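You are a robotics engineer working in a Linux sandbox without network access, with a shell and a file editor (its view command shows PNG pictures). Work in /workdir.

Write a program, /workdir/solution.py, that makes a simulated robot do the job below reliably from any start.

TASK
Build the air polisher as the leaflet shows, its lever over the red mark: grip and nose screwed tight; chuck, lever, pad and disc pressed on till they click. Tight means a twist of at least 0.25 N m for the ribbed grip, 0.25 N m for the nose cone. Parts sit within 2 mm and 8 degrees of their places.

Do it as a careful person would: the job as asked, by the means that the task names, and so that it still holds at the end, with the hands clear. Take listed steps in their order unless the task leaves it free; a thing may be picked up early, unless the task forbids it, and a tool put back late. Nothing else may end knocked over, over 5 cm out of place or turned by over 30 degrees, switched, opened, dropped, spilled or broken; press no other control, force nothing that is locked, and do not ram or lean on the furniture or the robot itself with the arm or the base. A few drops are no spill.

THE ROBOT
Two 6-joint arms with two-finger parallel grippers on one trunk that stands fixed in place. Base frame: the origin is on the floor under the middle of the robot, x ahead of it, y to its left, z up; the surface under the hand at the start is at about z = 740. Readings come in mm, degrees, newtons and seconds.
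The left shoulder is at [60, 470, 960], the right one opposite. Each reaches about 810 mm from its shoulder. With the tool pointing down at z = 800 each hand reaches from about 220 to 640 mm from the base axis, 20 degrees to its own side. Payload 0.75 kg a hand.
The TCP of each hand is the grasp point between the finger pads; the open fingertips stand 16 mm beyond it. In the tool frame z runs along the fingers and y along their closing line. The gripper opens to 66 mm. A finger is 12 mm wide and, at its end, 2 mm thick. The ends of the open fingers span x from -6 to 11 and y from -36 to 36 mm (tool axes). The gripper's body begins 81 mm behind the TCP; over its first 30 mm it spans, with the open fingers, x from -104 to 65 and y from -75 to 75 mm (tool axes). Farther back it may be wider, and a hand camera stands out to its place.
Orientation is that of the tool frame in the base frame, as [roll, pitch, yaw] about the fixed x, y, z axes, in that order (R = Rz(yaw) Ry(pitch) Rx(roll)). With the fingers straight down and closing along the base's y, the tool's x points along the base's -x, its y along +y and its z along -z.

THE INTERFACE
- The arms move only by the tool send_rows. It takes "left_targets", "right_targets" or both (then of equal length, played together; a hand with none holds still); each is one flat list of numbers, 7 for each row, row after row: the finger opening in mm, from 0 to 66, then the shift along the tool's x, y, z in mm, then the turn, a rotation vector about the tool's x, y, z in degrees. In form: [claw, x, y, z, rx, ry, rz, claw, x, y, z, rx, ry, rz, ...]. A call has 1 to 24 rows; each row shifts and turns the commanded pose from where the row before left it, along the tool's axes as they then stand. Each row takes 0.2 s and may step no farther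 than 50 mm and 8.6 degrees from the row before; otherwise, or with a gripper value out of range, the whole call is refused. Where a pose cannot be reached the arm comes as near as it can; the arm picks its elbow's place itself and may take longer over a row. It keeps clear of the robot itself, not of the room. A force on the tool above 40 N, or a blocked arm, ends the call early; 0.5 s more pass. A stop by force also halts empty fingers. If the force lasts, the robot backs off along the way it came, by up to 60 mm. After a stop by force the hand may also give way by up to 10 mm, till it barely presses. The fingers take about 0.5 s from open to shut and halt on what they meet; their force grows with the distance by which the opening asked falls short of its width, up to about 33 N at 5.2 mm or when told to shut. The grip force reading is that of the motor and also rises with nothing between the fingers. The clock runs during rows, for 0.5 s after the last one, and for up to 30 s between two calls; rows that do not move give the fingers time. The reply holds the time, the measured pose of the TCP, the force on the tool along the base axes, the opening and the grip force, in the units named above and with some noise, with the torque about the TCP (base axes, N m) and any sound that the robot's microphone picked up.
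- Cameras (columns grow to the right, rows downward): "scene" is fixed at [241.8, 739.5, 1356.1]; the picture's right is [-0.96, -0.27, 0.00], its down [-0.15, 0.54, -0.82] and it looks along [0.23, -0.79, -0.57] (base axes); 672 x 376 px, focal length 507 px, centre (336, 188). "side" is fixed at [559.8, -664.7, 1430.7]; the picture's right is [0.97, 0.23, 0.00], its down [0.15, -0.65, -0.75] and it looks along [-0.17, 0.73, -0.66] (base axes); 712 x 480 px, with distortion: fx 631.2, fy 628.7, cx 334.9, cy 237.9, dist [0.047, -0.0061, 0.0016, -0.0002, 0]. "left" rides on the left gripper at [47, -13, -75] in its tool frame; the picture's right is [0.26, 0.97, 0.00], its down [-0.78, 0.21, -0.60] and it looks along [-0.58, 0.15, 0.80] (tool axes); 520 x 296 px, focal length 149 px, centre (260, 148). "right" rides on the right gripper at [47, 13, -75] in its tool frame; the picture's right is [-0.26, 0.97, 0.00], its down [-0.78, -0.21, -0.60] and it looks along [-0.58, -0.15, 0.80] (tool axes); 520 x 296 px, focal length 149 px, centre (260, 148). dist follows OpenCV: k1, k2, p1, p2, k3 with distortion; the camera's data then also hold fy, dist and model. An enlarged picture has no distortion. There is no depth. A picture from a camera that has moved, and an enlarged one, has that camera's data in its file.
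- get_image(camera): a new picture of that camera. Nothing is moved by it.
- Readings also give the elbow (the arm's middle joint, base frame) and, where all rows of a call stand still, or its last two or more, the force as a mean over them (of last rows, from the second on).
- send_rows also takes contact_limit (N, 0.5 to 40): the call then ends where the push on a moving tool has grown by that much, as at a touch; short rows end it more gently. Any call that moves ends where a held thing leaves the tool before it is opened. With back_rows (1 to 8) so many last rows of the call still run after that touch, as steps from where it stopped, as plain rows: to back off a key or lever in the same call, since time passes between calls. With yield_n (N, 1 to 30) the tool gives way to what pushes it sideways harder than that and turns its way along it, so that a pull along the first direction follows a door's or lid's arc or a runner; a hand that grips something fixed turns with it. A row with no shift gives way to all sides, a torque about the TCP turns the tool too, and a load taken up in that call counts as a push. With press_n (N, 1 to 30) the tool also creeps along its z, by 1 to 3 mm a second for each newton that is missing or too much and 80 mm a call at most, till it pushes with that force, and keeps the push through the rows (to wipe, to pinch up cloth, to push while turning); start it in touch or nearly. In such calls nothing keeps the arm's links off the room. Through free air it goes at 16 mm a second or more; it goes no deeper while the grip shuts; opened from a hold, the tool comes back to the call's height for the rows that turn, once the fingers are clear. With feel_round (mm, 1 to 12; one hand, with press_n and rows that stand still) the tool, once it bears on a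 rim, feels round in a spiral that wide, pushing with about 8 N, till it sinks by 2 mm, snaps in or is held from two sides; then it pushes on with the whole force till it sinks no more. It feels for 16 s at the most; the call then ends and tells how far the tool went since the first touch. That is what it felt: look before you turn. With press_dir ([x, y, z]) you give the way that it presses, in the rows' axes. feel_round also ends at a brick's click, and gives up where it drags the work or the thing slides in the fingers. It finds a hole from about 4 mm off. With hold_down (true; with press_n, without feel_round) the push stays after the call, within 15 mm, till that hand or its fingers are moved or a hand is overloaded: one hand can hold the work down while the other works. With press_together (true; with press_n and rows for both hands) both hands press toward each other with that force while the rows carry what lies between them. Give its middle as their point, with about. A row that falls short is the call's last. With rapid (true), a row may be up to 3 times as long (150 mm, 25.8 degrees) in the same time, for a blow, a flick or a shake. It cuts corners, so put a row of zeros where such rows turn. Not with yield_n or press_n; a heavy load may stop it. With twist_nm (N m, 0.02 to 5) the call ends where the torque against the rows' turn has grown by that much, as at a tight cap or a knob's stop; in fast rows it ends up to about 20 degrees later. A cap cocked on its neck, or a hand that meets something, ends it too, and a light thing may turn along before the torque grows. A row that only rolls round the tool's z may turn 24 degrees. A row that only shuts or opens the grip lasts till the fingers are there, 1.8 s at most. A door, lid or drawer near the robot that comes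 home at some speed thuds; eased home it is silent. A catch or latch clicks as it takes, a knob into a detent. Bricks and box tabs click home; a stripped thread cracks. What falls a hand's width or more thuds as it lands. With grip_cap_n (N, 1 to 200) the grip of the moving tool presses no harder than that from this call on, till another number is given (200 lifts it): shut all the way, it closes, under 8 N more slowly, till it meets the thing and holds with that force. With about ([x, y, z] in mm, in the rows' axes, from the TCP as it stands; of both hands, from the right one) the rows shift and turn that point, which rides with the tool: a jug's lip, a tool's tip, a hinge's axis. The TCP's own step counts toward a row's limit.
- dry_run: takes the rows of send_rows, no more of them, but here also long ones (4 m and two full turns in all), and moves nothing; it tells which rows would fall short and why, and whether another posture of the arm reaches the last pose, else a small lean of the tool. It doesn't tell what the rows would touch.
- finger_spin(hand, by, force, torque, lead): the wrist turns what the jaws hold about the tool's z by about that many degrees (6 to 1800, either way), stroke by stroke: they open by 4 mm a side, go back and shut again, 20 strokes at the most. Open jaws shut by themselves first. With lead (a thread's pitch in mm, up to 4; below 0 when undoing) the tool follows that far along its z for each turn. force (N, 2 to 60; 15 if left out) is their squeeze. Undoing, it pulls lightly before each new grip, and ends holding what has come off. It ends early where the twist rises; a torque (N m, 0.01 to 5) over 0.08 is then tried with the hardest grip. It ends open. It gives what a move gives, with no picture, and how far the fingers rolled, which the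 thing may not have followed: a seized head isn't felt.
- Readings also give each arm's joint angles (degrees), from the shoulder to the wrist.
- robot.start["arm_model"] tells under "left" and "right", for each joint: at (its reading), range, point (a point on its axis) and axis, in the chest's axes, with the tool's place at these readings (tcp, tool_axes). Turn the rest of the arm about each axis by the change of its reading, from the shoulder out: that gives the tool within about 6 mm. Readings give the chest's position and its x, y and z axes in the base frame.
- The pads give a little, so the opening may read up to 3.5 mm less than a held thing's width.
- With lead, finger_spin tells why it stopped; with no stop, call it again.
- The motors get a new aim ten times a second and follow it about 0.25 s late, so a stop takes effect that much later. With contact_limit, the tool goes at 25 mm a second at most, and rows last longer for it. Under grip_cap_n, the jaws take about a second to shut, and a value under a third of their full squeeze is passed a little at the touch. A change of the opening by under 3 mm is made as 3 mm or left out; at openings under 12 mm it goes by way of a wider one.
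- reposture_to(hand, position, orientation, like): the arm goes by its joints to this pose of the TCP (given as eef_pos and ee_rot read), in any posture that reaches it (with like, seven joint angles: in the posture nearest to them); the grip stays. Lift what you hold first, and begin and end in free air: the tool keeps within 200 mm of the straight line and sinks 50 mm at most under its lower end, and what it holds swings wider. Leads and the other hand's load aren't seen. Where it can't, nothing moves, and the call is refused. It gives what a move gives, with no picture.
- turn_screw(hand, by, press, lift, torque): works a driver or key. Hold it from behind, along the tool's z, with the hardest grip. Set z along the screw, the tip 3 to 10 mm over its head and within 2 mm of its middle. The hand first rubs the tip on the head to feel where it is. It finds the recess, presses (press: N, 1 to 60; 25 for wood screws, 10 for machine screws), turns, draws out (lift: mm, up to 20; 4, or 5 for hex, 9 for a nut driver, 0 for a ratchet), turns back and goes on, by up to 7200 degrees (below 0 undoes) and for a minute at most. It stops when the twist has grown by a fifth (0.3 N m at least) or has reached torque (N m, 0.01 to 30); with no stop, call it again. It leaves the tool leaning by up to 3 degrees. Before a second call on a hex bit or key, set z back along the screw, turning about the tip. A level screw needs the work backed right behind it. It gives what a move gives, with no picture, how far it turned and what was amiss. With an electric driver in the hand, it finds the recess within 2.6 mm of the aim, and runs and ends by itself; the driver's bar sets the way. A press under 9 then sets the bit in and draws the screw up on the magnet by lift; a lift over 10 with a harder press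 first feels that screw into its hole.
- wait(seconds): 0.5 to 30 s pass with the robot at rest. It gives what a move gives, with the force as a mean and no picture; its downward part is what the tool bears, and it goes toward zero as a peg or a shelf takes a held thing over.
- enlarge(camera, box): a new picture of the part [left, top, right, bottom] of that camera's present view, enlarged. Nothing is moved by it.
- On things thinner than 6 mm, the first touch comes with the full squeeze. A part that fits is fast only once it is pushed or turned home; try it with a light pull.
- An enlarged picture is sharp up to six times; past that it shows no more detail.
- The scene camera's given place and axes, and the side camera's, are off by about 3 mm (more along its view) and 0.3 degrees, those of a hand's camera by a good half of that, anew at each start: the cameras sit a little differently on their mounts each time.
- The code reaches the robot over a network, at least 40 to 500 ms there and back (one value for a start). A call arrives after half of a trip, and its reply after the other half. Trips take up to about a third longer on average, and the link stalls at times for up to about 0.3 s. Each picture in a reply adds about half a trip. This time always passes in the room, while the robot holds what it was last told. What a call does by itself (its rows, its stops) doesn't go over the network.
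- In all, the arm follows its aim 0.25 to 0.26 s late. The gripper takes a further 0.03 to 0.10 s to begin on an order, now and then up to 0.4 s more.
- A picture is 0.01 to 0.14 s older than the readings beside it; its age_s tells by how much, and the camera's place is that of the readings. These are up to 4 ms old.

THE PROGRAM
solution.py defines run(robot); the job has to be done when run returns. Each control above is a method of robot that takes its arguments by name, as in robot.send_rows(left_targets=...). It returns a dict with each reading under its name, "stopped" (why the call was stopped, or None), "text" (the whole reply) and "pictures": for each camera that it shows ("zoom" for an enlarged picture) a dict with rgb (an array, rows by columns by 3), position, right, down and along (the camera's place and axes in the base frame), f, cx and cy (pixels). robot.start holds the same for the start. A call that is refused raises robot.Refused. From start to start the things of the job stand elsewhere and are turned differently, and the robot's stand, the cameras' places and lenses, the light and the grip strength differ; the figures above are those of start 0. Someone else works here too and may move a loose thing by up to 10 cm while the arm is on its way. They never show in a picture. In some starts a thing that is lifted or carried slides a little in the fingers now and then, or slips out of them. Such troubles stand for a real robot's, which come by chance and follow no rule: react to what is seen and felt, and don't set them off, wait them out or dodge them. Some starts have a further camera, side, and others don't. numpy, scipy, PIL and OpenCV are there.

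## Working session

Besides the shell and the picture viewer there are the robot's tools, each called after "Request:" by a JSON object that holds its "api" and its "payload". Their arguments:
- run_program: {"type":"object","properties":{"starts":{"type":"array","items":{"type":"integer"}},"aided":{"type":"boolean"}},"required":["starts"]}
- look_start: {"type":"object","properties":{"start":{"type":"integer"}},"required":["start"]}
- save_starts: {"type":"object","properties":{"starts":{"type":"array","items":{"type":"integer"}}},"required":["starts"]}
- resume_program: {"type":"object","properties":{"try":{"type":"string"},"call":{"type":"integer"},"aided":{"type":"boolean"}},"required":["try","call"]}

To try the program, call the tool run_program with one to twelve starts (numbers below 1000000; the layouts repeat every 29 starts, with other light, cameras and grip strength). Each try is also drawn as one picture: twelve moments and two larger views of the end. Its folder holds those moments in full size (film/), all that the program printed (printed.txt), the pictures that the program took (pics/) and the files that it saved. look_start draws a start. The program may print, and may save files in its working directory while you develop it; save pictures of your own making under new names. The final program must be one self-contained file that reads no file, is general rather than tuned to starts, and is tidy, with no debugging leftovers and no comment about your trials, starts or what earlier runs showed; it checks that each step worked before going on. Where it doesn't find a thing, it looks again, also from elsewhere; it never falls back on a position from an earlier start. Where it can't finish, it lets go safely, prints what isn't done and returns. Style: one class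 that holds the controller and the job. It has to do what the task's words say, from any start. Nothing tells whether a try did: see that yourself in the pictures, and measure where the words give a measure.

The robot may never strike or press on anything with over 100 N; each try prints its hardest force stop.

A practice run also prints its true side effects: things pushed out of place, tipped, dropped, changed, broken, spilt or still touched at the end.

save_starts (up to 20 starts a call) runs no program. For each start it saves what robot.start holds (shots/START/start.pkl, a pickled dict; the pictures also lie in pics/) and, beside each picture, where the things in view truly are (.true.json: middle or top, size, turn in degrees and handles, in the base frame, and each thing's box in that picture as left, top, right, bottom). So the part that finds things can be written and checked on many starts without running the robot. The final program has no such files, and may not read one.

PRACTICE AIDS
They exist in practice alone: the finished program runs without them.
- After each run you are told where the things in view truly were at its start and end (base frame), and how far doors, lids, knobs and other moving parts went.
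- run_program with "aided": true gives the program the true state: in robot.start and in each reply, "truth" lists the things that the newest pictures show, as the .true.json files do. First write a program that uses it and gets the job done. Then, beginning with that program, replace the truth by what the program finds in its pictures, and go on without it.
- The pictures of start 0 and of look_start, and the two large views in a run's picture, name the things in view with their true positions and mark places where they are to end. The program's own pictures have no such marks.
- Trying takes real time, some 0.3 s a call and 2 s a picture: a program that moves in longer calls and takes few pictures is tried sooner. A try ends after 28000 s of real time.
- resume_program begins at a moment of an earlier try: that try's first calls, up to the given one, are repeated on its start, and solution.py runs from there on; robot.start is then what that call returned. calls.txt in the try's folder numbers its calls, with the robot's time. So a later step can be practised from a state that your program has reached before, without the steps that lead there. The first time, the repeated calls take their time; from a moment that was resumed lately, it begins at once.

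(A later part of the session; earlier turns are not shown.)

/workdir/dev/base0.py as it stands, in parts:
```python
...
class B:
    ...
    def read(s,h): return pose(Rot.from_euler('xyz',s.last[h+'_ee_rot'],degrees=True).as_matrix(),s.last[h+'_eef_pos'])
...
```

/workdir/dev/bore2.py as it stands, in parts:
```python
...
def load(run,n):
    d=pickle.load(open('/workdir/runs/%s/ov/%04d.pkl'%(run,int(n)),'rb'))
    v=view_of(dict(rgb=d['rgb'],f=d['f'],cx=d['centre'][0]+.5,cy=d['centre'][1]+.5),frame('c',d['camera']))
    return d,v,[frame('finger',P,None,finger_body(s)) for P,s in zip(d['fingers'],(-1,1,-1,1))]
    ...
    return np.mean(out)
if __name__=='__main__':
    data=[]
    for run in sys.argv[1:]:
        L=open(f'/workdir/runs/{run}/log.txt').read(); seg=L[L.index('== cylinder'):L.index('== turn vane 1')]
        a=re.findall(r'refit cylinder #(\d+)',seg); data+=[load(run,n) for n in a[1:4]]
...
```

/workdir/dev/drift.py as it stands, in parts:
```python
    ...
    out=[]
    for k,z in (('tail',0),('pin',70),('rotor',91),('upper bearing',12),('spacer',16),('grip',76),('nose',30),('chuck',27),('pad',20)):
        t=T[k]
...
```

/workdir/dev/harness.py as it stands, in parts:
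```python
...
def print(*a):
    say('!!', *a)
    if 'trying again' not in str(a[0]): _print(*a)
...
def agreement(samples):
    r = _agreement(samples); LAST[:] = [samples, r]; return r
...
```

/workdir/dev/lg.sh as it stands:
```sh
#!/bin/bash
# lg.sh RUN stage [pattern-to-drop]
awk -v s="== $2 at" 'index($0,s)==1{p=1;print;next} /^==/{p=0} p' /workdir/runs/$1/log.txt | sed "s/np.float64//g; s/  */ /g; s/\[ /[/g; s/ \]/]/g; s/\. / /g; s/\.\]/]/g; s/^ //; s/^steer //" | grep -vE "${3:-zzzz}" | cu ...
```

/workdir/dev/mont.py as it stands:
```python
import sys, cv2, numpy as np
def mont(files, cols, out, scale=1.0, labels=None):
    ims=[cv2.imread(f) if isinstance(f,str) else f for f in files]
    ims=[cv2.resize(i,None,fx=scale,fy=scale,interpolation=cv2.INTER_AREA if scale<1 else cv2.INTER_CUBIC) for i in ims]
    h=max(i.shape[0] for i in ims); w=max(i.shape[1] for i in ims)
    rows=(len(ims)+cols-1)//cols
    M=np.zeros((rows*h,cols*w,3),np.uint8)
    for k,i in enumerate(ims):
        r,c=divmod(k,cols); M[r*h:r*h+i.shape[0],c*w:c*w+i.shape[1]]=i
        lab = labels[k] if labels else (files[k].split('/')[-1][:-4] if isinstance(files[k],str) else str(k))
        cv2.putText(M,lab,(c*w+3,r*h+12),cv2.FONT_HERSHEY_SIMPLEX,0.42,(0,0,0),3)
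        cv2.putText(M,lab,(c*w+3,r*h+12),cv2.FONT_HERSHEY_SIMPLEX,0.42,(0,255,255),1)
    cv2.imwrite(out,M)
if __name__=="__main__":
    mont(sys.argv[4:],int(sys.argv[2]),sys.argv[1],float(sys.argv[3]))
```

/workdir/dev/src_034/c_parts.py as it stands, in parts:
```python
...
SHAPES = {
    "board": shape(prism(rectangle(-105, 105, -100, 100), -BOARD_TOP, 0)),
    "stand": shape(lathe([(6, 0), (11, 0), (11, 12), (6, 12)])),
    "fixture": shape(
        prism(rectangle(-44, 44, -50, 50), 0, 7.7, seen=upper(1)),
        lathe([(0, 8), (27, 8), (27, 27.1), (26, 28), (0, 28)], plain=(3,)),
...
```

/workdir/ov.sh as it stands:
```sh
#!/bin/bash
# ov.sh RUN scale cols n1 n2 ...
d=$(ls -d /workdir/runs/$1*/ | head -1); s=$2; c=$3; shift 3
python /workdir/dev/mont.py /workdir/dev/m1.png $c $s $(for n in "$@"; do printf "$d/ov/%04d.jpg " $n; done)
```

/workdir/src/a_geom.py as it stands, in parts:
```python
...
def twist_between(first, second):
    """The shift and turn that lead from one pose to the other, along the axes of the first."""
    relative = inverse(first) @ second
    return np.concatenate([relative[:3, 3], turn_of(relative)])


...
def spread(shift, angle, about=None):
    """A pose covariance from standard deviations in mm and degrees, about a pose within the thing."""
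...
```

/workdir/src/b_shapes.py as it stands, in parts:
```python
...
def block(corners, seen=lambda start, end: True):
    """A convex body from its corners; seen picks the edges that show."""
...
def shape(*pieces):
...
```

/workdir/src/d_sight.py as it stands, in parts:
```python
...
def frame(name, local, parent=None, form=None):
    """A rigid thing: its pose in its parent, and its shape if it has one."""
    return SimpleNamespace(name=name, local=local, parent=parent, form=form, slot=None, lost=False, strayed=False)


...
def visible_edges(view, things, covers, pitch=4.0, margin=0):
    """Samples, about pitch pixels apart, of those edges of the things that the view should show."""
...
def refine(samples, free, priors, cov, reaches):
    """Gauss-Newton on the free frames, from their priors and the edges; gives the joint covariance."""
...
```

View /workdir/dev/m1.png

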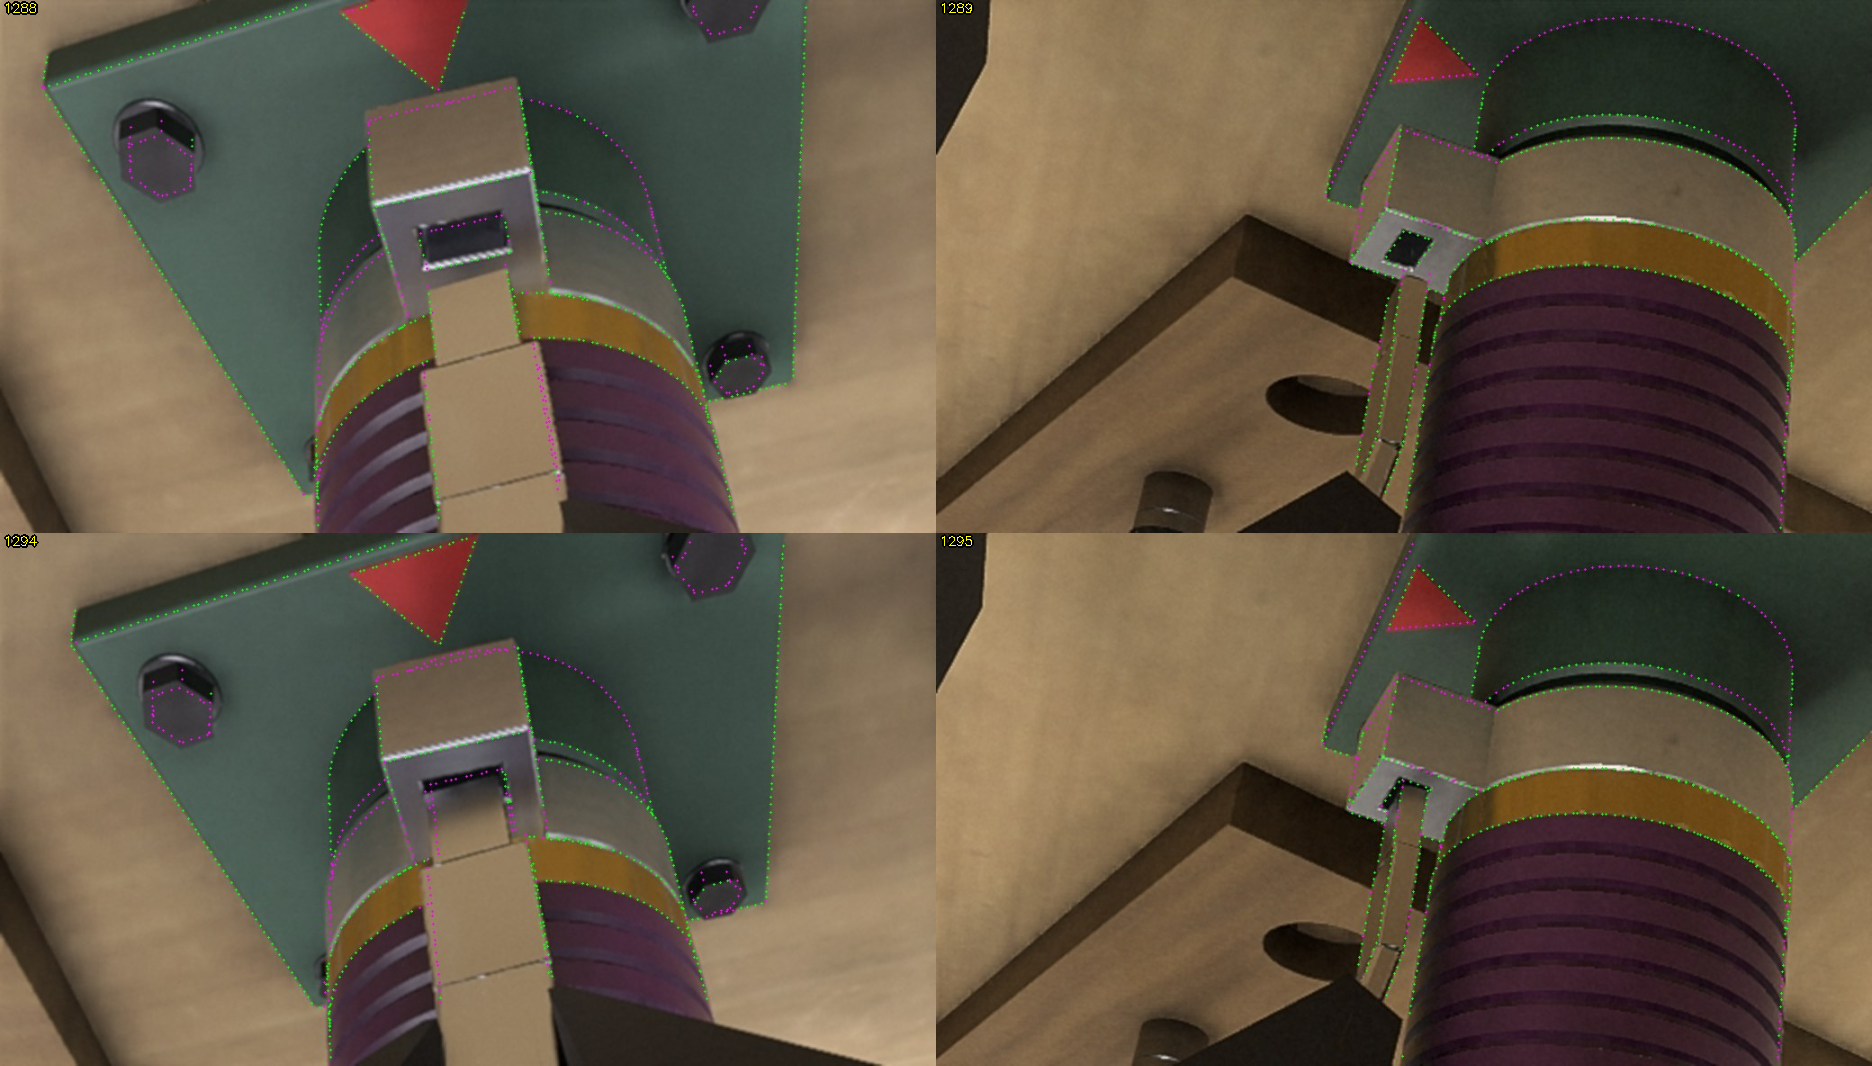

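```bash
cd /workdir; cat > dev/lev2.py <<'E'
exec(open('/workdir/dev/bore2.py').read().split("if __name__")[0])
def gather(runs,stage,nxt,name,k0,k1):
    data=[]
    for run in runs:
        L=open(f'/workdir/runs/{run}/log.txt').read(); seg=L[L.index('== '+stage):L.index('== '+nxt)]
        for a,b in re.findall(r'refit %s #(\d+)\S+ n=\d+ \S+ #(\d+)'%name,seg)[k0:k1]:
            for n in (a,b):
                d,v,cov=load(run,n); cov+=[frame(k,P,None,SHAPES[kind]) for k,(kind,P) in d['things'].items() if k in ('tail','grip','nose','rotor','upper bearing') and k!=name]; data.append((d,v,cov))
    return data
def score2(form,name,data,sig=(1,1)):
    out=[];sh=[]
    for pair in zip(data[::2],data[1::2]):
        t=frame('t',pair[1][0]['things'][name][1],None,form); pr=[t.local]
        for r in ((8,6,4,3),(3,2,1.5,1,1)):
            s=[x for d,v,cov in pair for x in visible_edges(v,[t],cov)]; refine(s,[t],pr,spread(*sig),r)
        out.append(agreement([x for d,v,cov in pair for x in visible_edges(v,[t],cov)]).mean()); sh.append(twist_between(pr[0],t.local)[:3])
    return '%.3f'%np.mean(out),np.mean(sh,axis=0).round(2),np.std(sh,axis=0).round(2)
if __name__=='__main__':
    data=gather(sys.argv[1:],'lever','chuck','lever',1,3)
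    def bar(low,high,s0,s1,half,thick,seen): return block([(s+x,y,z) for s,z in ((s0,low),(s1,high)) for x in (-thick,thick) for y in (-half,half)],seen)
    def lev(w=6,t=2,tw=4.5,tt=2,L=-12,k=18,s=-8.8,end=0,sh=0):
        v=lambda a,b: a[2]!=b[2] or a[2]>50 or (end and a[2]<-5) 
        v2=lambda a,b: a[2]!=b[2] or (sh and a[2]<1)
        return shape(bar(L,0,0,0,tw,tt,v),bar(0,k,0,0,w,t,v2),bar(k,68.7,0,s,w,t,v))
    base=eval(os.environ.get('B','{}')) if (os:=__import__('os')) else 0
    for k in [{}]+[dict(w=x) for x in (6.25,6.5,6.75)]+[dict(t=x) for x in (1.75,2.25,2.5)]+[dict(tw=x) for x in (4.25,4.75)]+[dict(tt=x) for x in (1.75,2.25)]+[dict(end=1,L=x) for x in (-10.5,-11,-11.5,-12,-12.5,-13)]+[dict(sh=1)]+[dict(k=x) for x in (16,20)]+[dict(s=x) for x in (-8,-9.6)]:
        print(k,*score2(lev(**{**base,**k}),'lever',data),flush=True)
E
python dev/lev2.py 040_start{30,32,33,34,37,41,43,40}
```

```text
{} 0.440 [ 0.33 -0.02 -0.08] [0.82 0.19 0.15]
{'w': 6.25} 0.494 [ 0.34 -0.1  -0.02] [0.81 0.18 0.2 ]
{'w': 6.5} 0.508 [ 0.35 -0.09 -0.05] [0.79 0.16 0.2 ]
{'w': 6.75} 0.445 [ 0.36 -0.22 -0.04] [0.78 0.16 0.21]
{'t': 1.75} 0.414 [ 0.03  0.02 -0.01] [0.32 0.18 0.14]
{'t': 2.25} 0.399 [ 0.36 -0.03 -0.08] [0.82 0.19 0.2 ]
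{'t': 2.5} 0.360 [ 0.34 -0.03 -0.  ] [0.61 0.19 0.19]
{'tw': 4.25} 0.427 [ 0.3   0.19 -0.08] [0.82 0.18 0.15]
{'tw': 4.75} 0.427 [ 0.32  0.08 -0.09] [0.82 0.21 0.14]
{'tt': 1.75} 0.422 [ 0.33 -0.06 -0.14] [0.8  0.2  0.16]
{'tt': 2.25} 0.430 [ 0.4  -0.   -0.02] [0.82 0.19 0.15]
{'end': 1, 'L': -10.5} 0.442 [ 0.07  0.03 -0.32] [0.32 0.19 0.52]
{'end': 1, 'L': -11} 0.423 [ 0.04  0.01 -0.58] [0.38 0.17 0.79]
{'end': 1, 'L': -11.5} 0.423 [ 0.05 -0.   -0.41] [0.37 0.16 0.89]
{'end': 1, 'L': -12} 0.422 [ 0.04  0.02 -0.37] [0.37 0.18 1.07]
{'end': 1, 'L': -12.5} 0.416 [ 0.08 -0.   -0.12] [0.29 0.16 1.11]
{'end': 1, 'L': -13} 0.412 [ 0.09 -0.01 -0.08] [0.28 0.15 0.96]
{'sh': 1} 0.434 [0.34 0.02 0.55] [0.83 0.22 0.36]
{'k': 16} 0.437 [0.08 0.02 0.39] [0.34 0.18 0.24]
{'k': 20} 0.425 [ 0.31 -0.01 -0.46] [0.81 0.2  0.31]
{'s': -8} 0.438 [ 0.33 -0.01 -0.11] [0.82 0.2  0.18]
{'s': -9.6} 0.442 [ 0.33 -0.01  0.02] [0.82 0.2  0.18]
```

```bash
cd /workdir; dev/lg.sh 040_start33 spacer '^settle|^fit' 110 | sed -n '14,60p'; dev/lg.sh 040_start34 spacer '^settle|^fit' 110 | sed -n '14,50p'
```

```text
refit pin+13 #735R n=236 0.54 
refit spacer #734L n=49 0.44 #735R n=28 0.71 
refit pin+13 #737L n=244 0.54 
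refit pin+13 #738R n=224 0.51 
refit spacer #737L n=86 0.43 #738R n=42 0.73 
enter rotor
#739 l [0.7 0.7 3.2] -> [-0.2 0.3 -0.1] F [-8.1, 8.1, -2.2]
#740 l [0.1 -0.1 5.7] -> [-0.5 0.4 1.7] F [2.6, -3.4, 2.0]
#741 l [-0.5 0.4 1.7] -> [-0.4 0.2 1.6] F [-0.6, 1.8, 0.8]
#742 l [-1.2 0.9 -11.6] -> [-0.8 0.5 -2.3] F [-6.8, 5.8, -1.7]
#743 l [-0.5 0.2 2.7] -> [1 -1.2 2.8] F [-7.7, 7.0, -0.5]
#744 l [1 -1.2 2.8] -> [1.4 -0.9 2.7] F [1.0, -0.5, 0.4]
#745 l [1.4 -0.9 2.7] -> [1.3 1 0.9] F [2.8, -3.9, 1.3]
refit pin+13 #746L n=240 0.54 
refit pin+13 #747R n=255 0.54 
refit spacer #746L n=110 0.49 #747R n=41 0.74 
#748 l [1.7 1.3 2.3] -> [1.9 0.9 1.9] F [3.6, -3.2, 2.0]
#749 l [1.9 0.9 1.9] -> [-1 0.1 -0.9] F [4.8, -5.1, 0.6]
#750 l [-1 0.1 -0.9] -> [1.3 0.7 -0.8] F [-1.7, 1.0, 0.6]
#751 l [1.3 0.7 -0.8] -> [1 0.9 -1] F [-3.7, 3.6, -1.7]
#752 l [1 0.9 -1] -> [0 -0.4 -0.7] F [-1.4, 2.9, -0.8]
#753 l [0.3 -0.7 5.1] -> [-0.2 -0.5 2] F [4.0, -4.8, 1.3]
#754 l [-0.2 -0.5 2] -> [-0 -0.6 2] F [2.5, -3.8, 1.8]
#755 l [-0.8 0.2 -11.2] -> [0 0.2 -0.2] F [-5.3, 5.8, -1.9]
#756 l [0.3 -0.1 4.8] -> [0.5 -0.3 4.4] F [3.8, -4.8, 1.7]
#757 l [0.5 -0.3 4.4] -> [0.7 -0.5 2.6] F [4.1, -3.8, 2.3]
#758 l [0.7 -0.5 2.6] -> [-0.4 0.5 -0.7] F [5.5, -4.5, 1.4]
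refit pin+13 #759L n=221 0.53 
refit pin+13 #760R n=256 0.57 
refit spacer #759L n=112 0.48 #760R n=41 0.70 
#761 l [-0.4 1.2 1.6] -> [0.3 0.1 0.5] F [3.9, -4.0, 1.1]
#762 l [0.6 -0.2 6.3] -> [-0 -0.1 2] F [1.3, -1.9, 0.6]
#763 l [-0 -0.1 2] -> [0.3 0.1 0.7] F [0.9, -0.2, 1.3]
refit pin+13 #764L n=249 0.56 
refit pin+13 #765R n=264 0.57 
refit spacer #764L n=100 0.51 #765R n=40 0.73 
in [-0.15 0.11 -2.75]
#766 l [-1.1 -0.1 9] -> [-0.1 -0.5 2.1] F [1.4, -2.5, 2.2]
#767 l [-0.1 -0.5 6.9] -> [0.6 -0.8 3.5] F [-0.1, -0.7, 2.4]
#768 l [0.6 -0.8 4.7] -> [-0.1 0.4 0.2] F [2.0, -1.0, 0.7]
#769 l [-0.1 0.4 7.1] -> [-0.3 -0.3 0.6] F [0.4, -0.6, 2.5]
#770 l [-0.3 -0.3 7.6] -> [-0.4 0.1 0.6] F [0.6, -1.0, 1.7]
#771 l [-0.4 0.1 6.5] -> [-0.2 -0.4 2] F [-0.6, 1.1, 1.4]
#772 l [-0.2 -0.4 2] -> [-0.1 -0.2 -0.5] F [-4.6, 4.6, 1.3]
down [-0.16 -0.25 0.98] [-4.6, 4.6, 1.3]
grip #774 l 30.8 30.6
grip #776 l 66.0 65.9
#722 l [0 0 -18] -> [2 -0.7 1.4] F [5.6, -2.4, -3.0]
travel #724 l [501 1 949] off [0 0 -2] q [46 43 51 2 60 3]
refit pin+13 #725L n=317 0.52 
refit pin+13 #726R n=245 0.59 
refit spacer #725L n=50 0.49 #726R n=26 0.74 
refit pin+13 #728L n=244 0.56 
refit pin+13 #729R n=206 0.55 
refit spacer #728L n=89 0.45 #729R n=37 0.47 ('kept1', [32, 38]) 
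enter rotor
#730 l [0.7 -1.1 4.9] -> [-0.2 0.1 -0.1] F [1.9, -2.1, 2.5]
#731 l [0.1 -0.2 5.7] -> [0.1 -0.3 2.9] F [-4.7, 3.8, 0.8]
#732 l [0.1 -0.3 2.9] -> [0.7 -0.9 1.6] F [-5.5, 5.8, 1.4]
refit pin+13 #733L n=235 0.61 
refit pin+13 #734R n=266 0.60 
refit spacer #733L n=102 0.49 #734R n=37 0.76 
#735 l [0.6 -0.6 -11.3] -> [1 -0.5 2.4] F [-6.8, 6.1, -2.3]
#736 l [1.3 -0.8 7.4] -> [1.1 -1 5.6] F [2.4, -3.0, 1.6]
#737 l [1.1 -1 5.6] -> [-0.4 1 -2.5] F [4.9, -4.7, 1.0]
#738 l [-0.8 1.3 -7.5] -> [0.3 -0.3 -0.4] F [-5.1, 6.2, -2.7]
#739 l [0.6 -0.6 4.6] -> [0.2 -0.2 2] F [3.5, -3.3, 1.2]
refit pin+13 #740L n=208 0.56 
refit pin+13 #741R n=244 0.55 
refit spacer #740L n=113 0.48 #741R n=38 0.79 
#742 l [1 -0.6 4.7] -> [0 0.2 1.5] F [2.5, -3.3, 1.2]
#743 l [0 0.2 1.5] -> [-0.6 1 -2.6] F [3.8, -4.5, 0.6]
#744 l [-0.9 1.3 -7.6] -> [0 0.4 -1.2] F [-5.6, 5.0, -1.9]
#745 l [0.3 0.1 3.8] -> [0.2 0.2 -0] F [3.3, -2.9, 1.7]
#746 l [0.5 -0.1 5.8] -> [0.2 -0.2 1.6] F [0.7, -1.8, 1.1]
refit pin+13 #747L n=227 0.59 
refit pin+13 #748R n=259 0.59 
refit spacer #747L n=103 0.49 #748R n=38 0.75 
#749 l [0.2 0.1 -11.4] -> [0.2 -0.9 3.2] F [-6.2, 6.4, -2.4]
#750 l [0.6 -1.2 8.2] -> [-0 -0.5 2.1] F [2.9, -3.6, 1.6]
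refit pin+13 #751L n=215 0.57 
refit pin+13 #752R n=248 0.56 
refit spacer #751L n=112 0.50 #752R n=39 0.79 
#753 l [0.2 -0.3 4.7] -> [-0.4 0.1 0.1] F [2.3, -3.1, 1.3]
```

```bash
cd /workdir; cat > dev/lev3.py <<'E'
exec(open('/workdir/dev/lev2.py').read().split("if __name__")[0])
runs=sys.argv[1:]
data=gather(runs,'lever','chuck','lever',0,2); placed=[]
for run in runs:
    L=open(f'/workdir/runs/{run}/log.txt').read(); seg=L[L.index('== lever'):L.index('== chuck')]
    for n in re.findall(r'guess lever #(\d+)\S+ n=\d+ \S+ #(\d+)',seg)[-1]:
        d,v,cov=load(run,n); cov+=[frame(k,P,None,SHAPES[kind]) for k,(kind,P) in d['things'].items() if k in ('tail','grip','nose')]; placed.append((d,v,cov))
    _=re.findall(r'placed lever .*',seg)[-1]; print(run,_)
def bar(low,high,s0,s1,half,thick,seen): return block([(s+x,y,z) for s,z in ((s0,low),(s1,high)) for x in (-thick,thick) for y in (-half,half)],seen)
def lev(w=6.4,t=2,tw=4.5,tt=2,L=-11,k=18,s=-8.8,end=1,sh=0,top=68.7,z0=0):
    v=lambda a,b: a[2]!=b[2] or a[2]>50 or (end and a[2]<-5) 
    v2=lambda a,b: a[2]!=b[2] or (sh and a[2]<5)
    return shape(bar(L,z0,0,0,tw,tt,v),bar(z0,k,0,0,w,t,v2),bar(k,top,0,s,w,t,v))
import os
base=eval(os.environ.get('B','{}'))
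for k in [{}]+[dict(w=x) for x in (6.3,6.5)]+[dict(t=x) for x in (1.9,2.1)]+[dict(L=x) for x in (-10,-10.5,-11.5,-12)]+[dict(z0=x,sh=1) for x in (0,.5,1,1.5)]+[dict(z0=1)]+[dict(k=x) for x in (16,17,19,20)]+[dict(s=x) for x in (-8.3,-9.3)]+[dict(top=x) for x in (67.7,69.7)]:
    f=lev(**{**base,**k}); print(k,*score2(f,'lever',data)[:2],'|',*score2(f,'lever',placed)[:2],flush=True)
E
python dev/lev3.py 040_start{30,32,33,34,37,41,43,40}; ./ov.sh 040_start30 0.9 2 1860 1861
```

```text
Traceback (most recent call last):
  File "/workdir/dev/lev3.py", line 1, in <module>
    exec(open('/workdir/dev/lev2.py').read().split("if __name__")[0])
    ~~~~^^^^^^^^^^^^^^^^^^^^^^^^^^^^^^^^^^^^^^^^^^^^^^^^^^^^^^^^^^^^^
  File "<string>", line 1
    exec(open('/workdir/dev/bore2.py').read().split("
                                                    ^
SyntaxError: unterminated string literal (detected at line 1)
```

View /workdir/dev/m1.png

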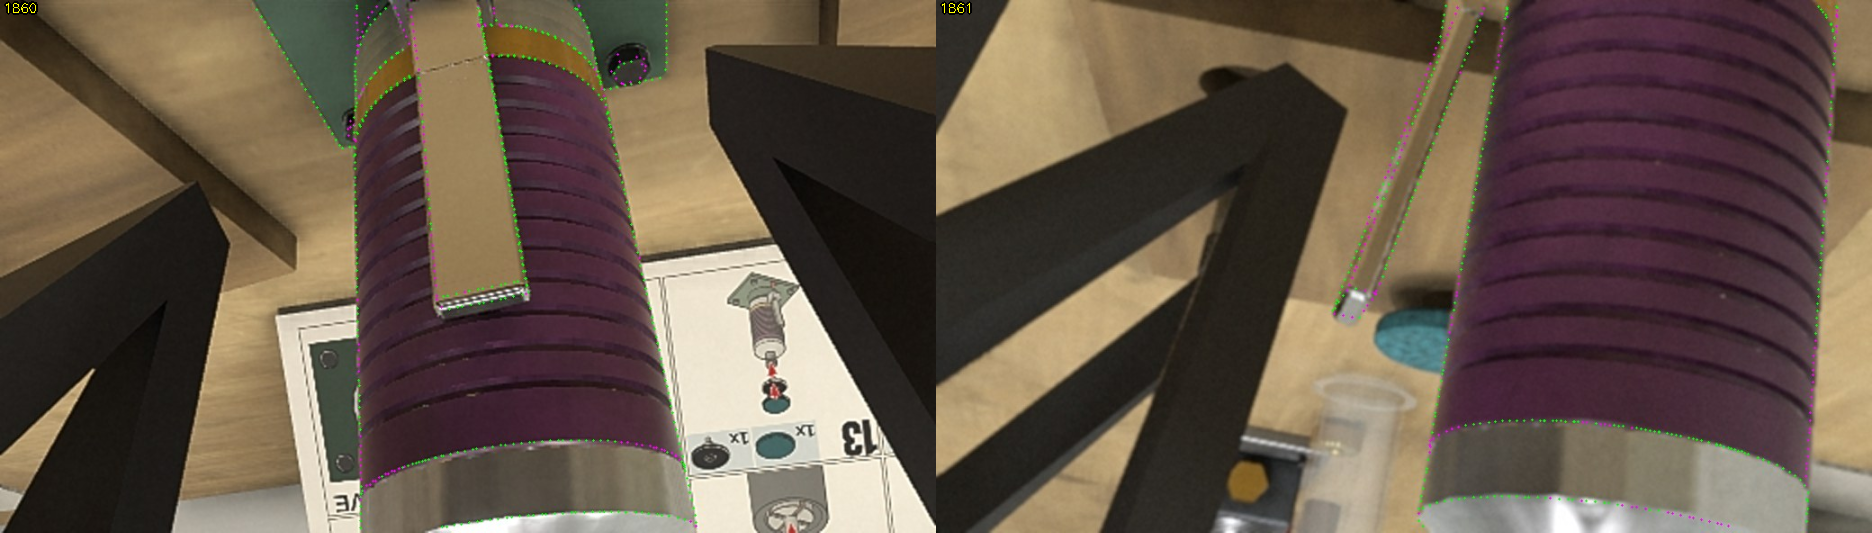

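```bash
cd /workdir; sed -i "1s/.*/__name__='x'; exec(open('\/workdir\/dev\/lev2.py').read())/" dev/lev3.py; python dev/lev3.py 040_start{30,32,33,34,37,41,43,40}
```

```text
040_start30 placed lever [-0.55  0.94 -0.79] [-2.14  0.25 -1.9 ] True tail yaw -0.6
040_start32 placed lever [ 0.28  0.92 -0.98] [-1.77  0.65 -0.68] True tail yaw -3.2
040_start33 placed lever [ 0.1   0.53 -0.87] [-0.1   1.63 -0.17] True tail yaw -3.0
040_start34 placed lever [ 0.06  0.52 -0.83] [-1.03 -1.1  -0.62] True tail yaw -3.3
040_start37 placed lever [-1.09  0.65  0.43] [-0.92 -0.2  -1.  ] True tail yaw -2.8
040_start41 placed lever [-0.52  0.39 -0.16] [-1.54 -0.35  1.07] True tail yaw -3.3
040_start43 placed lever [-0.28  0.62  0.39] [-0.92 -0.85 -1.41] True tail yaw -0.6
040_start40 placed lever [-0.02  0.38 -1.15] [-1.   -1.2  -0.26] True tail yaw -2.6
{} 0.469 [ 1.25 -0.17 -0.25] | 0.498 [1.03 0.19 0.49]
{'w': 6.3} 0.468 [ 1.25 -0.17 -0.21] | 0.500 [1.01 0.25 0.48]
{'w': 6.5} 0.465 [ 1.26 -0.18 -0.26] | 0.481 [1.1  0.13 0.47]
{'t': 1.9} 0.473 [ 1.24 -0.18 -0.22] | 0.498 [1.   0.19 0.59]
{'t': 2.1} 0.461 [ 1.26 -0.16 -0.26] | 0.486 [1.04 0.19 0.49]
{'L': -10} 0.484 [ 1.23 -0.16 -0.34] | 0.490 [1.07 0.18 0.47]
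{'L': -10.5} 0.484 [ 1.25 -0.17 -0.04] | 0.498 [1.04 0.18 0.51]
{'L': -11.5} 0.467 [ 1.27 -0.17 -0.06] | 0.495 [1.05 0.19 0.6 ]
{'L': -12} 0.462 [ 1.25 -0.17 -0.24] | 0.500 [1.04 0.19 0.51]
{'z0': 0, 'sh': 1} 0.458 [ 1.27 -0.17  0.28] | 0.494 [1.05 0.19 0.6 ]
{'z0': 0.5, 'sh': 1} 0.469 [ 1.29 -0.17  0.26] | 0.493 [1.05 0.19 0.62]
{'z0': 1, 'sh': 1} 0.473 [ 1.29 -0.17  0.36] | 0.493 [1.03 0.19 0.6 ]
{'z0': 1.5, 'sh': 1} 0.467 [ 1.29 -0.17  0.03] | 0.493 [1.07 0.19 0.36]
{'z0': 1} 0.473 [ 1.26 -0.17 -0.26] | 0.496 [1.05 0.18 0.49]
{'k': 16} 0.474 [ 1.27 -0.18 -0.17] | 0.490 [1.31 0.18 0.59]
{'k': 17} 0.472 [ 1.26 -0.17 -0.19] | 0.497 [1.15 0.19 0.61]
{'k': 19} 0.467 [ 1.25 -0.17 -0.27] | 0.499 [0.9  0.19 0.51]
{'k': 20} 0.465 [ 1.23 -0.17 -0.26] | 0.496 [0.7  0.21 0.5 ]
{'s': -8.3} 0.471 [ 1.25 -0.17 -0.25] | 0.495 [1.1  0.19 0.6 ]
{'s': -9.3} 0.471 [ 1.25 -0.17 -0.23] | 0.498 [0.97 0.18 0.57]
{'top': 67.7} 0.468 [ 1.23 -0.17 -0.19] | 0.499 [0.9  0.21 1.13]
{'top': 69.7} 0.469 [ 1.26 -0.17 -0.29] | 0.493 [ 1.22  0.16 -0.31]
```

```bash
cd /workdir; dev/lg.sh 040_start32 "lower plate" '^settle|^fit|^#[0-9]+ [lr] |^guess' 150 | head -60
```

```text
== lower plate at call 167, time 270, real 333
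hold left cost 3.1 lean 20 az -50 world-lean 20 at [0 0 6.6] spot [3.5 0 12.5] room 20 2s
travel #170 l [408 251 807] off [-0 -1 4] q [34 18 122 -9 21 10]
refit lower plate #171L n=109 0.58 
refit lower plate #173L n=208 0.58 
grip #177 l 0.0 46.9
travel #179 r [419 -101 935] off [1 -0 -1] q [45 18 95 3 39 -0]
travel #181 l [493 -4 901] off [-0 0 -5] q [48 54 36 -2 72 -5]
refit pin+4 #182L n=229 0.53 
refit pin+4 #183R n=129 0.56 
refit lower plate #182L n=201 0.56 #183R n=88 0.54 
refit pin+4 #185L n=14 0.57 
refit pin+4 #186R n=39 0.65 
refit lower plate #185L n=319 0.60 #186R n=137 0.53 
enter pin
refit pin+4 #199L n=10 0.00 ('kept0', [-1, -1]) X
refit pin+4 #200R n=41 0.67 
refit lower plate #199L n=345 0.58 #200R n=136 0.54 ('WIDE', [97, 90, 180, 180]) 
SLID [0.22 -0.04 -0.31] [0.41 -5.07 0.36]
refit pin+4 #214L n=13 0.00 ('kept0', [-1, -2]) X
refit pin+4 #215R n=43 0.66 
refit lower plate #214L n=355 0.43 #215R n=131 0.41 
!! lower plate: a place is out of the left arm's reach; trying again
PASS ON
travel #218 r [300 -210 980] off [0 1 -1] q [57 -9 119 -20 54 58]
refit lower plate #219L n=250 0.45 
travel #222 l [380 0 774] off [0 -1 -1] q [56 45 79 -2 37 -4]
grip #225 l 62.9 62.6
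grip #227 l 66.0 65.8
!! lower plate: the lower plate cannot be passed on; trying again
SEEK lower plate [381 -1 750]
travel #231 l [300 210 980] off [-0 -1 -1] q [58 -9 120 -26 55 57]
travel #232 r [325 -82 923] off [0 -1 2] q [55 11 107 2 34 0]
travel #233 l [248 194 923] off [1 -0 -0] q [56 -13 136 -2 29 -2]
refit left board+22 #234R n=686 0.45 
refit left board+22 #235L n=722 0.55 
travel #252 l [300 210 980] off [-1 -0 1] q [58 -9 120 -25 55 57]
FOUND [380.7 -0.7 744] tilt 0 57s
hold left cost 1.1 lean 25 az -50 world-lean 25 at [0 0 6.6] spot [3.5 0 12.5] room 20 3s
travel #253 r [300 -211 980] off [1 0 -2] q [57 -9 119 -20 54 58]
travel #255 l [380 1 791] off [1 0 -1] q [56 41 85 1 30 -8]
refit lower plate #256L n=152 0.58 
refit lower plate #258L n=285 0.44 
grip #264 l 0.0 46.9
travel #267 l [494 -4 902] off [2 1 -4] q [48 49 47 -1 61 -6]
travel #268 r [420 -101 935] off [-2 -0 -1] q [45 18 95 3 39 0]
refit pin+4 #269L n=227 0.54 
refit pin+4 #270R n=127 0.56 
refit lower plate #269L n=194 0.54 #270R n=86 0.56 
refit pin+4 #272L n=52 0.45 
refit pin+4 #273R n=49 0.66 
refit lower plate #272L n=352 0.60 #273R n=143 0.54 
enter pin
refit pin+4 #282L n=7 0.00 ('kept0', [-1, -1]) X
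refit pin+4 #283R n=41 0.66 
refit lower plate #282L n=356 0.58 #283R n=141 0.51 
refit pin+4 #290L n=4 0.00 ('kept0', [0, 0]) X
refit pin+4 #291R n=44 0.66 
refit lower plate #290L n=383 0.60 #291R n=142 0.52 
refit pin+4 #297L n=5 0.00 ('kept0', [0, 0]) X
```

```bash
cd /workdir; dev/lg.sh 040_start41 "upper bearing" '^settle|^fit|^#[0-9]+ [lr] ' 150 | tail -32;  dev/lg.sh 040_start40 chuck '^settle|^fit|^#[0-9]+ [lr] |^guess|^refit' 170 | sed -n '22,60p'
```

```text
refit pin+12 #642R n=142 0.49 
refit upper bearing #641L n=195 0.54 #642R n=52 0.57 
enter rotor
refit pin+12 #649L n=229 0.46 
refit pin+12 #650R n=199 0.44 
refit upper bearing #649L n=222 0.59 #650R n=52 0.38 
in [0.04 0.08 -5.92]
enter upper plate
refit pin+12 #656L n=449 0.52 
refit pin+12 #657R n=340 0.50 
refit upper bearing #656L n=170 0.57 #657R n=48 0.49 
refit pin+12 #666L n=430 0.57 
refit pin+12 #667R n=314 0.52 
refit upper bearing #666L n=147 0.63 #667R n=19 0.45 
in [-0.38 -0.27 -3.46]
down [-0.31 0.11 4.59] [0.6, 0.8, -0.6]
grip #670 l 35.5 35.5
grip #672 l 66.0 65.9
guess upper bearing #673L n=141 0.59 #674R n=115 0.49 1 [93, 102, 101, 98] at [495 4 864] tilt 1 yaw -29
placed upper bearing [0.06 -0.43 6.68] [-0.74 0.04 -28.81] False tail yaw -0.2
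hold left cost 0.5 lean 30 az -20 world-lean 30 at [0 0 10] spot [3.5 0 12.5] room 20 1s
travel #675 r [300 -210 980] off [-1 -0 0] q [58 -10 120 -25 53 60]
travel #678 l [492 7 914] off [-0 -1 7] q [45 40 61 7 47 -1]
refit upper bearing #679L n=72 0.42 
refit upper bearing #681L n=179 0.63 
grip #687 l 0.0 19.3
travel #688 r [404 -95 935] off [-0 1 1] q [48 16 98 -3 37 2]
down [0.21 -1.2 4.54] [6.1, -6.2, 7.0]
grip #692 l 35.3 35.5
grip #694 l 66.0 65.9
guess upper bearing #695L n=115 0.62 #696R n=102 0.56 0 [95, 93] at [494 4 857] tilt 0 yaw -29
placed upper bearing [0.17 -0.54 -0.25] [0.19 -0.11 -28.63] True tail yaw -0.4
travel #1830 l [245 180 923] off [1 1 -1] q [57 -11 135 -0 32 -0]
travel #1841 l [300 210 980] off [-2 1 -2] q [57 -10 120 -23 57 58]
FOUND [360 -1.8 753.2] tilt 0 36s
hold left cost 1.0 lean 30 az 10 world-lean 30 at [0 0 22] spot [2.5 0 7] room 20 4s
travel #1842 r [300 -212 980] off [1 2 -1] q [58 -10 121 -23 54 61]
travel #1844 l [359 -1 810] off [0 -0 -1] q [58 36 93 -6 25 10]
grip #1859 l 0.0 18.8
travel #1862 l [502 -9 956] off [-2 -1 -2] q [47 45 45 -1 64 0]
travel #1863 r [409 -107 977] off [-1 -1 1] q [46 12 95 -0 46 3]
enter rotor
!! chuck: the chuck does not go onto the rotor; trying again
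travel #1985 l [503 -10 954] off [-0 -0 0] q [47 44 47 -1 61 1]
enter rotor
in [0.94 0.3 -2.4]
down [-0.45 -1.72 5.19] [9.1, -11.7, 0.4]
press 18 4 calls [-0.2 -2 -5.9] clicked False
#2098 heard: thud
grip #2098 l 34.5 34.7
grip #2100 l 66.0 65.5
SEEK chuck [504 -7 904]
travel #2103 l [300 210 980] off [-2 1 -2] q [57 -10 120 -23 57 58]
travel #2105 r [424 -90 923] off [0 1 -0] q [47 20 95 -1 38 4]
travel #2106 l [362 145 923] off [1 0 2] q [47 6 114 -1 35 0]
travel #2131 l [300 210 980] off [-1 0 -3] q [57 -9 120 -23 57 58]
travel #2134 r [476 -118 923] off [0 -0 1] q [34 27 83 24 52 -52]
travel #2135 l [367 140 923] off [2 -0 1] q [47 7 113 -1 35 -0]
travel #2160 l [300 210 980] off [-0 1 -1] q [57 -9 120 -23 57 59]
travel #2164 r [416 -32 933] off [-1 0 0] q [58 30 76 -23 55 54]
travel #2165 l [351 157 923] off [0 -0 1] q [47 3 118 0 34 -1]
travel #2190 l [300 210 980] off [-1 2 -2] q [57 -9 120 -23 58 58]
travel #2193 r [296 -121 923] off [0 0 2] q [56 2 120 -0 31 3]
travel #2194 l [250 147 923] off [0 -1 1] q [60 -5 129 -1 32 1]
travel #2205 r [300 -210 980] off [-2 -1 -2] q [58 -10 121 -23 55 62]
travel #2206 l [296 141 923] off [1 -1 1] q [64 4 117 -31 47 68]
travel #2207 r [289 -89 923] off [-0 -0 -1] q [60 6 115 -1 32 4]
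travel #2224 l [300 210 980] off [0 -2 0] q [58 -9 120 -23 57 59]
travel #2225 r [368 -161 923] off [2 1 0] q [54 8 112 -30 43 66]
travel #2226 l [325 52 923] off [-1 1 -1] q [58 15 102 -1 38 0]
travel #2239 l [300 210 980] off [-0 1 -0] q [57 -9 120 -23 58 59]
```

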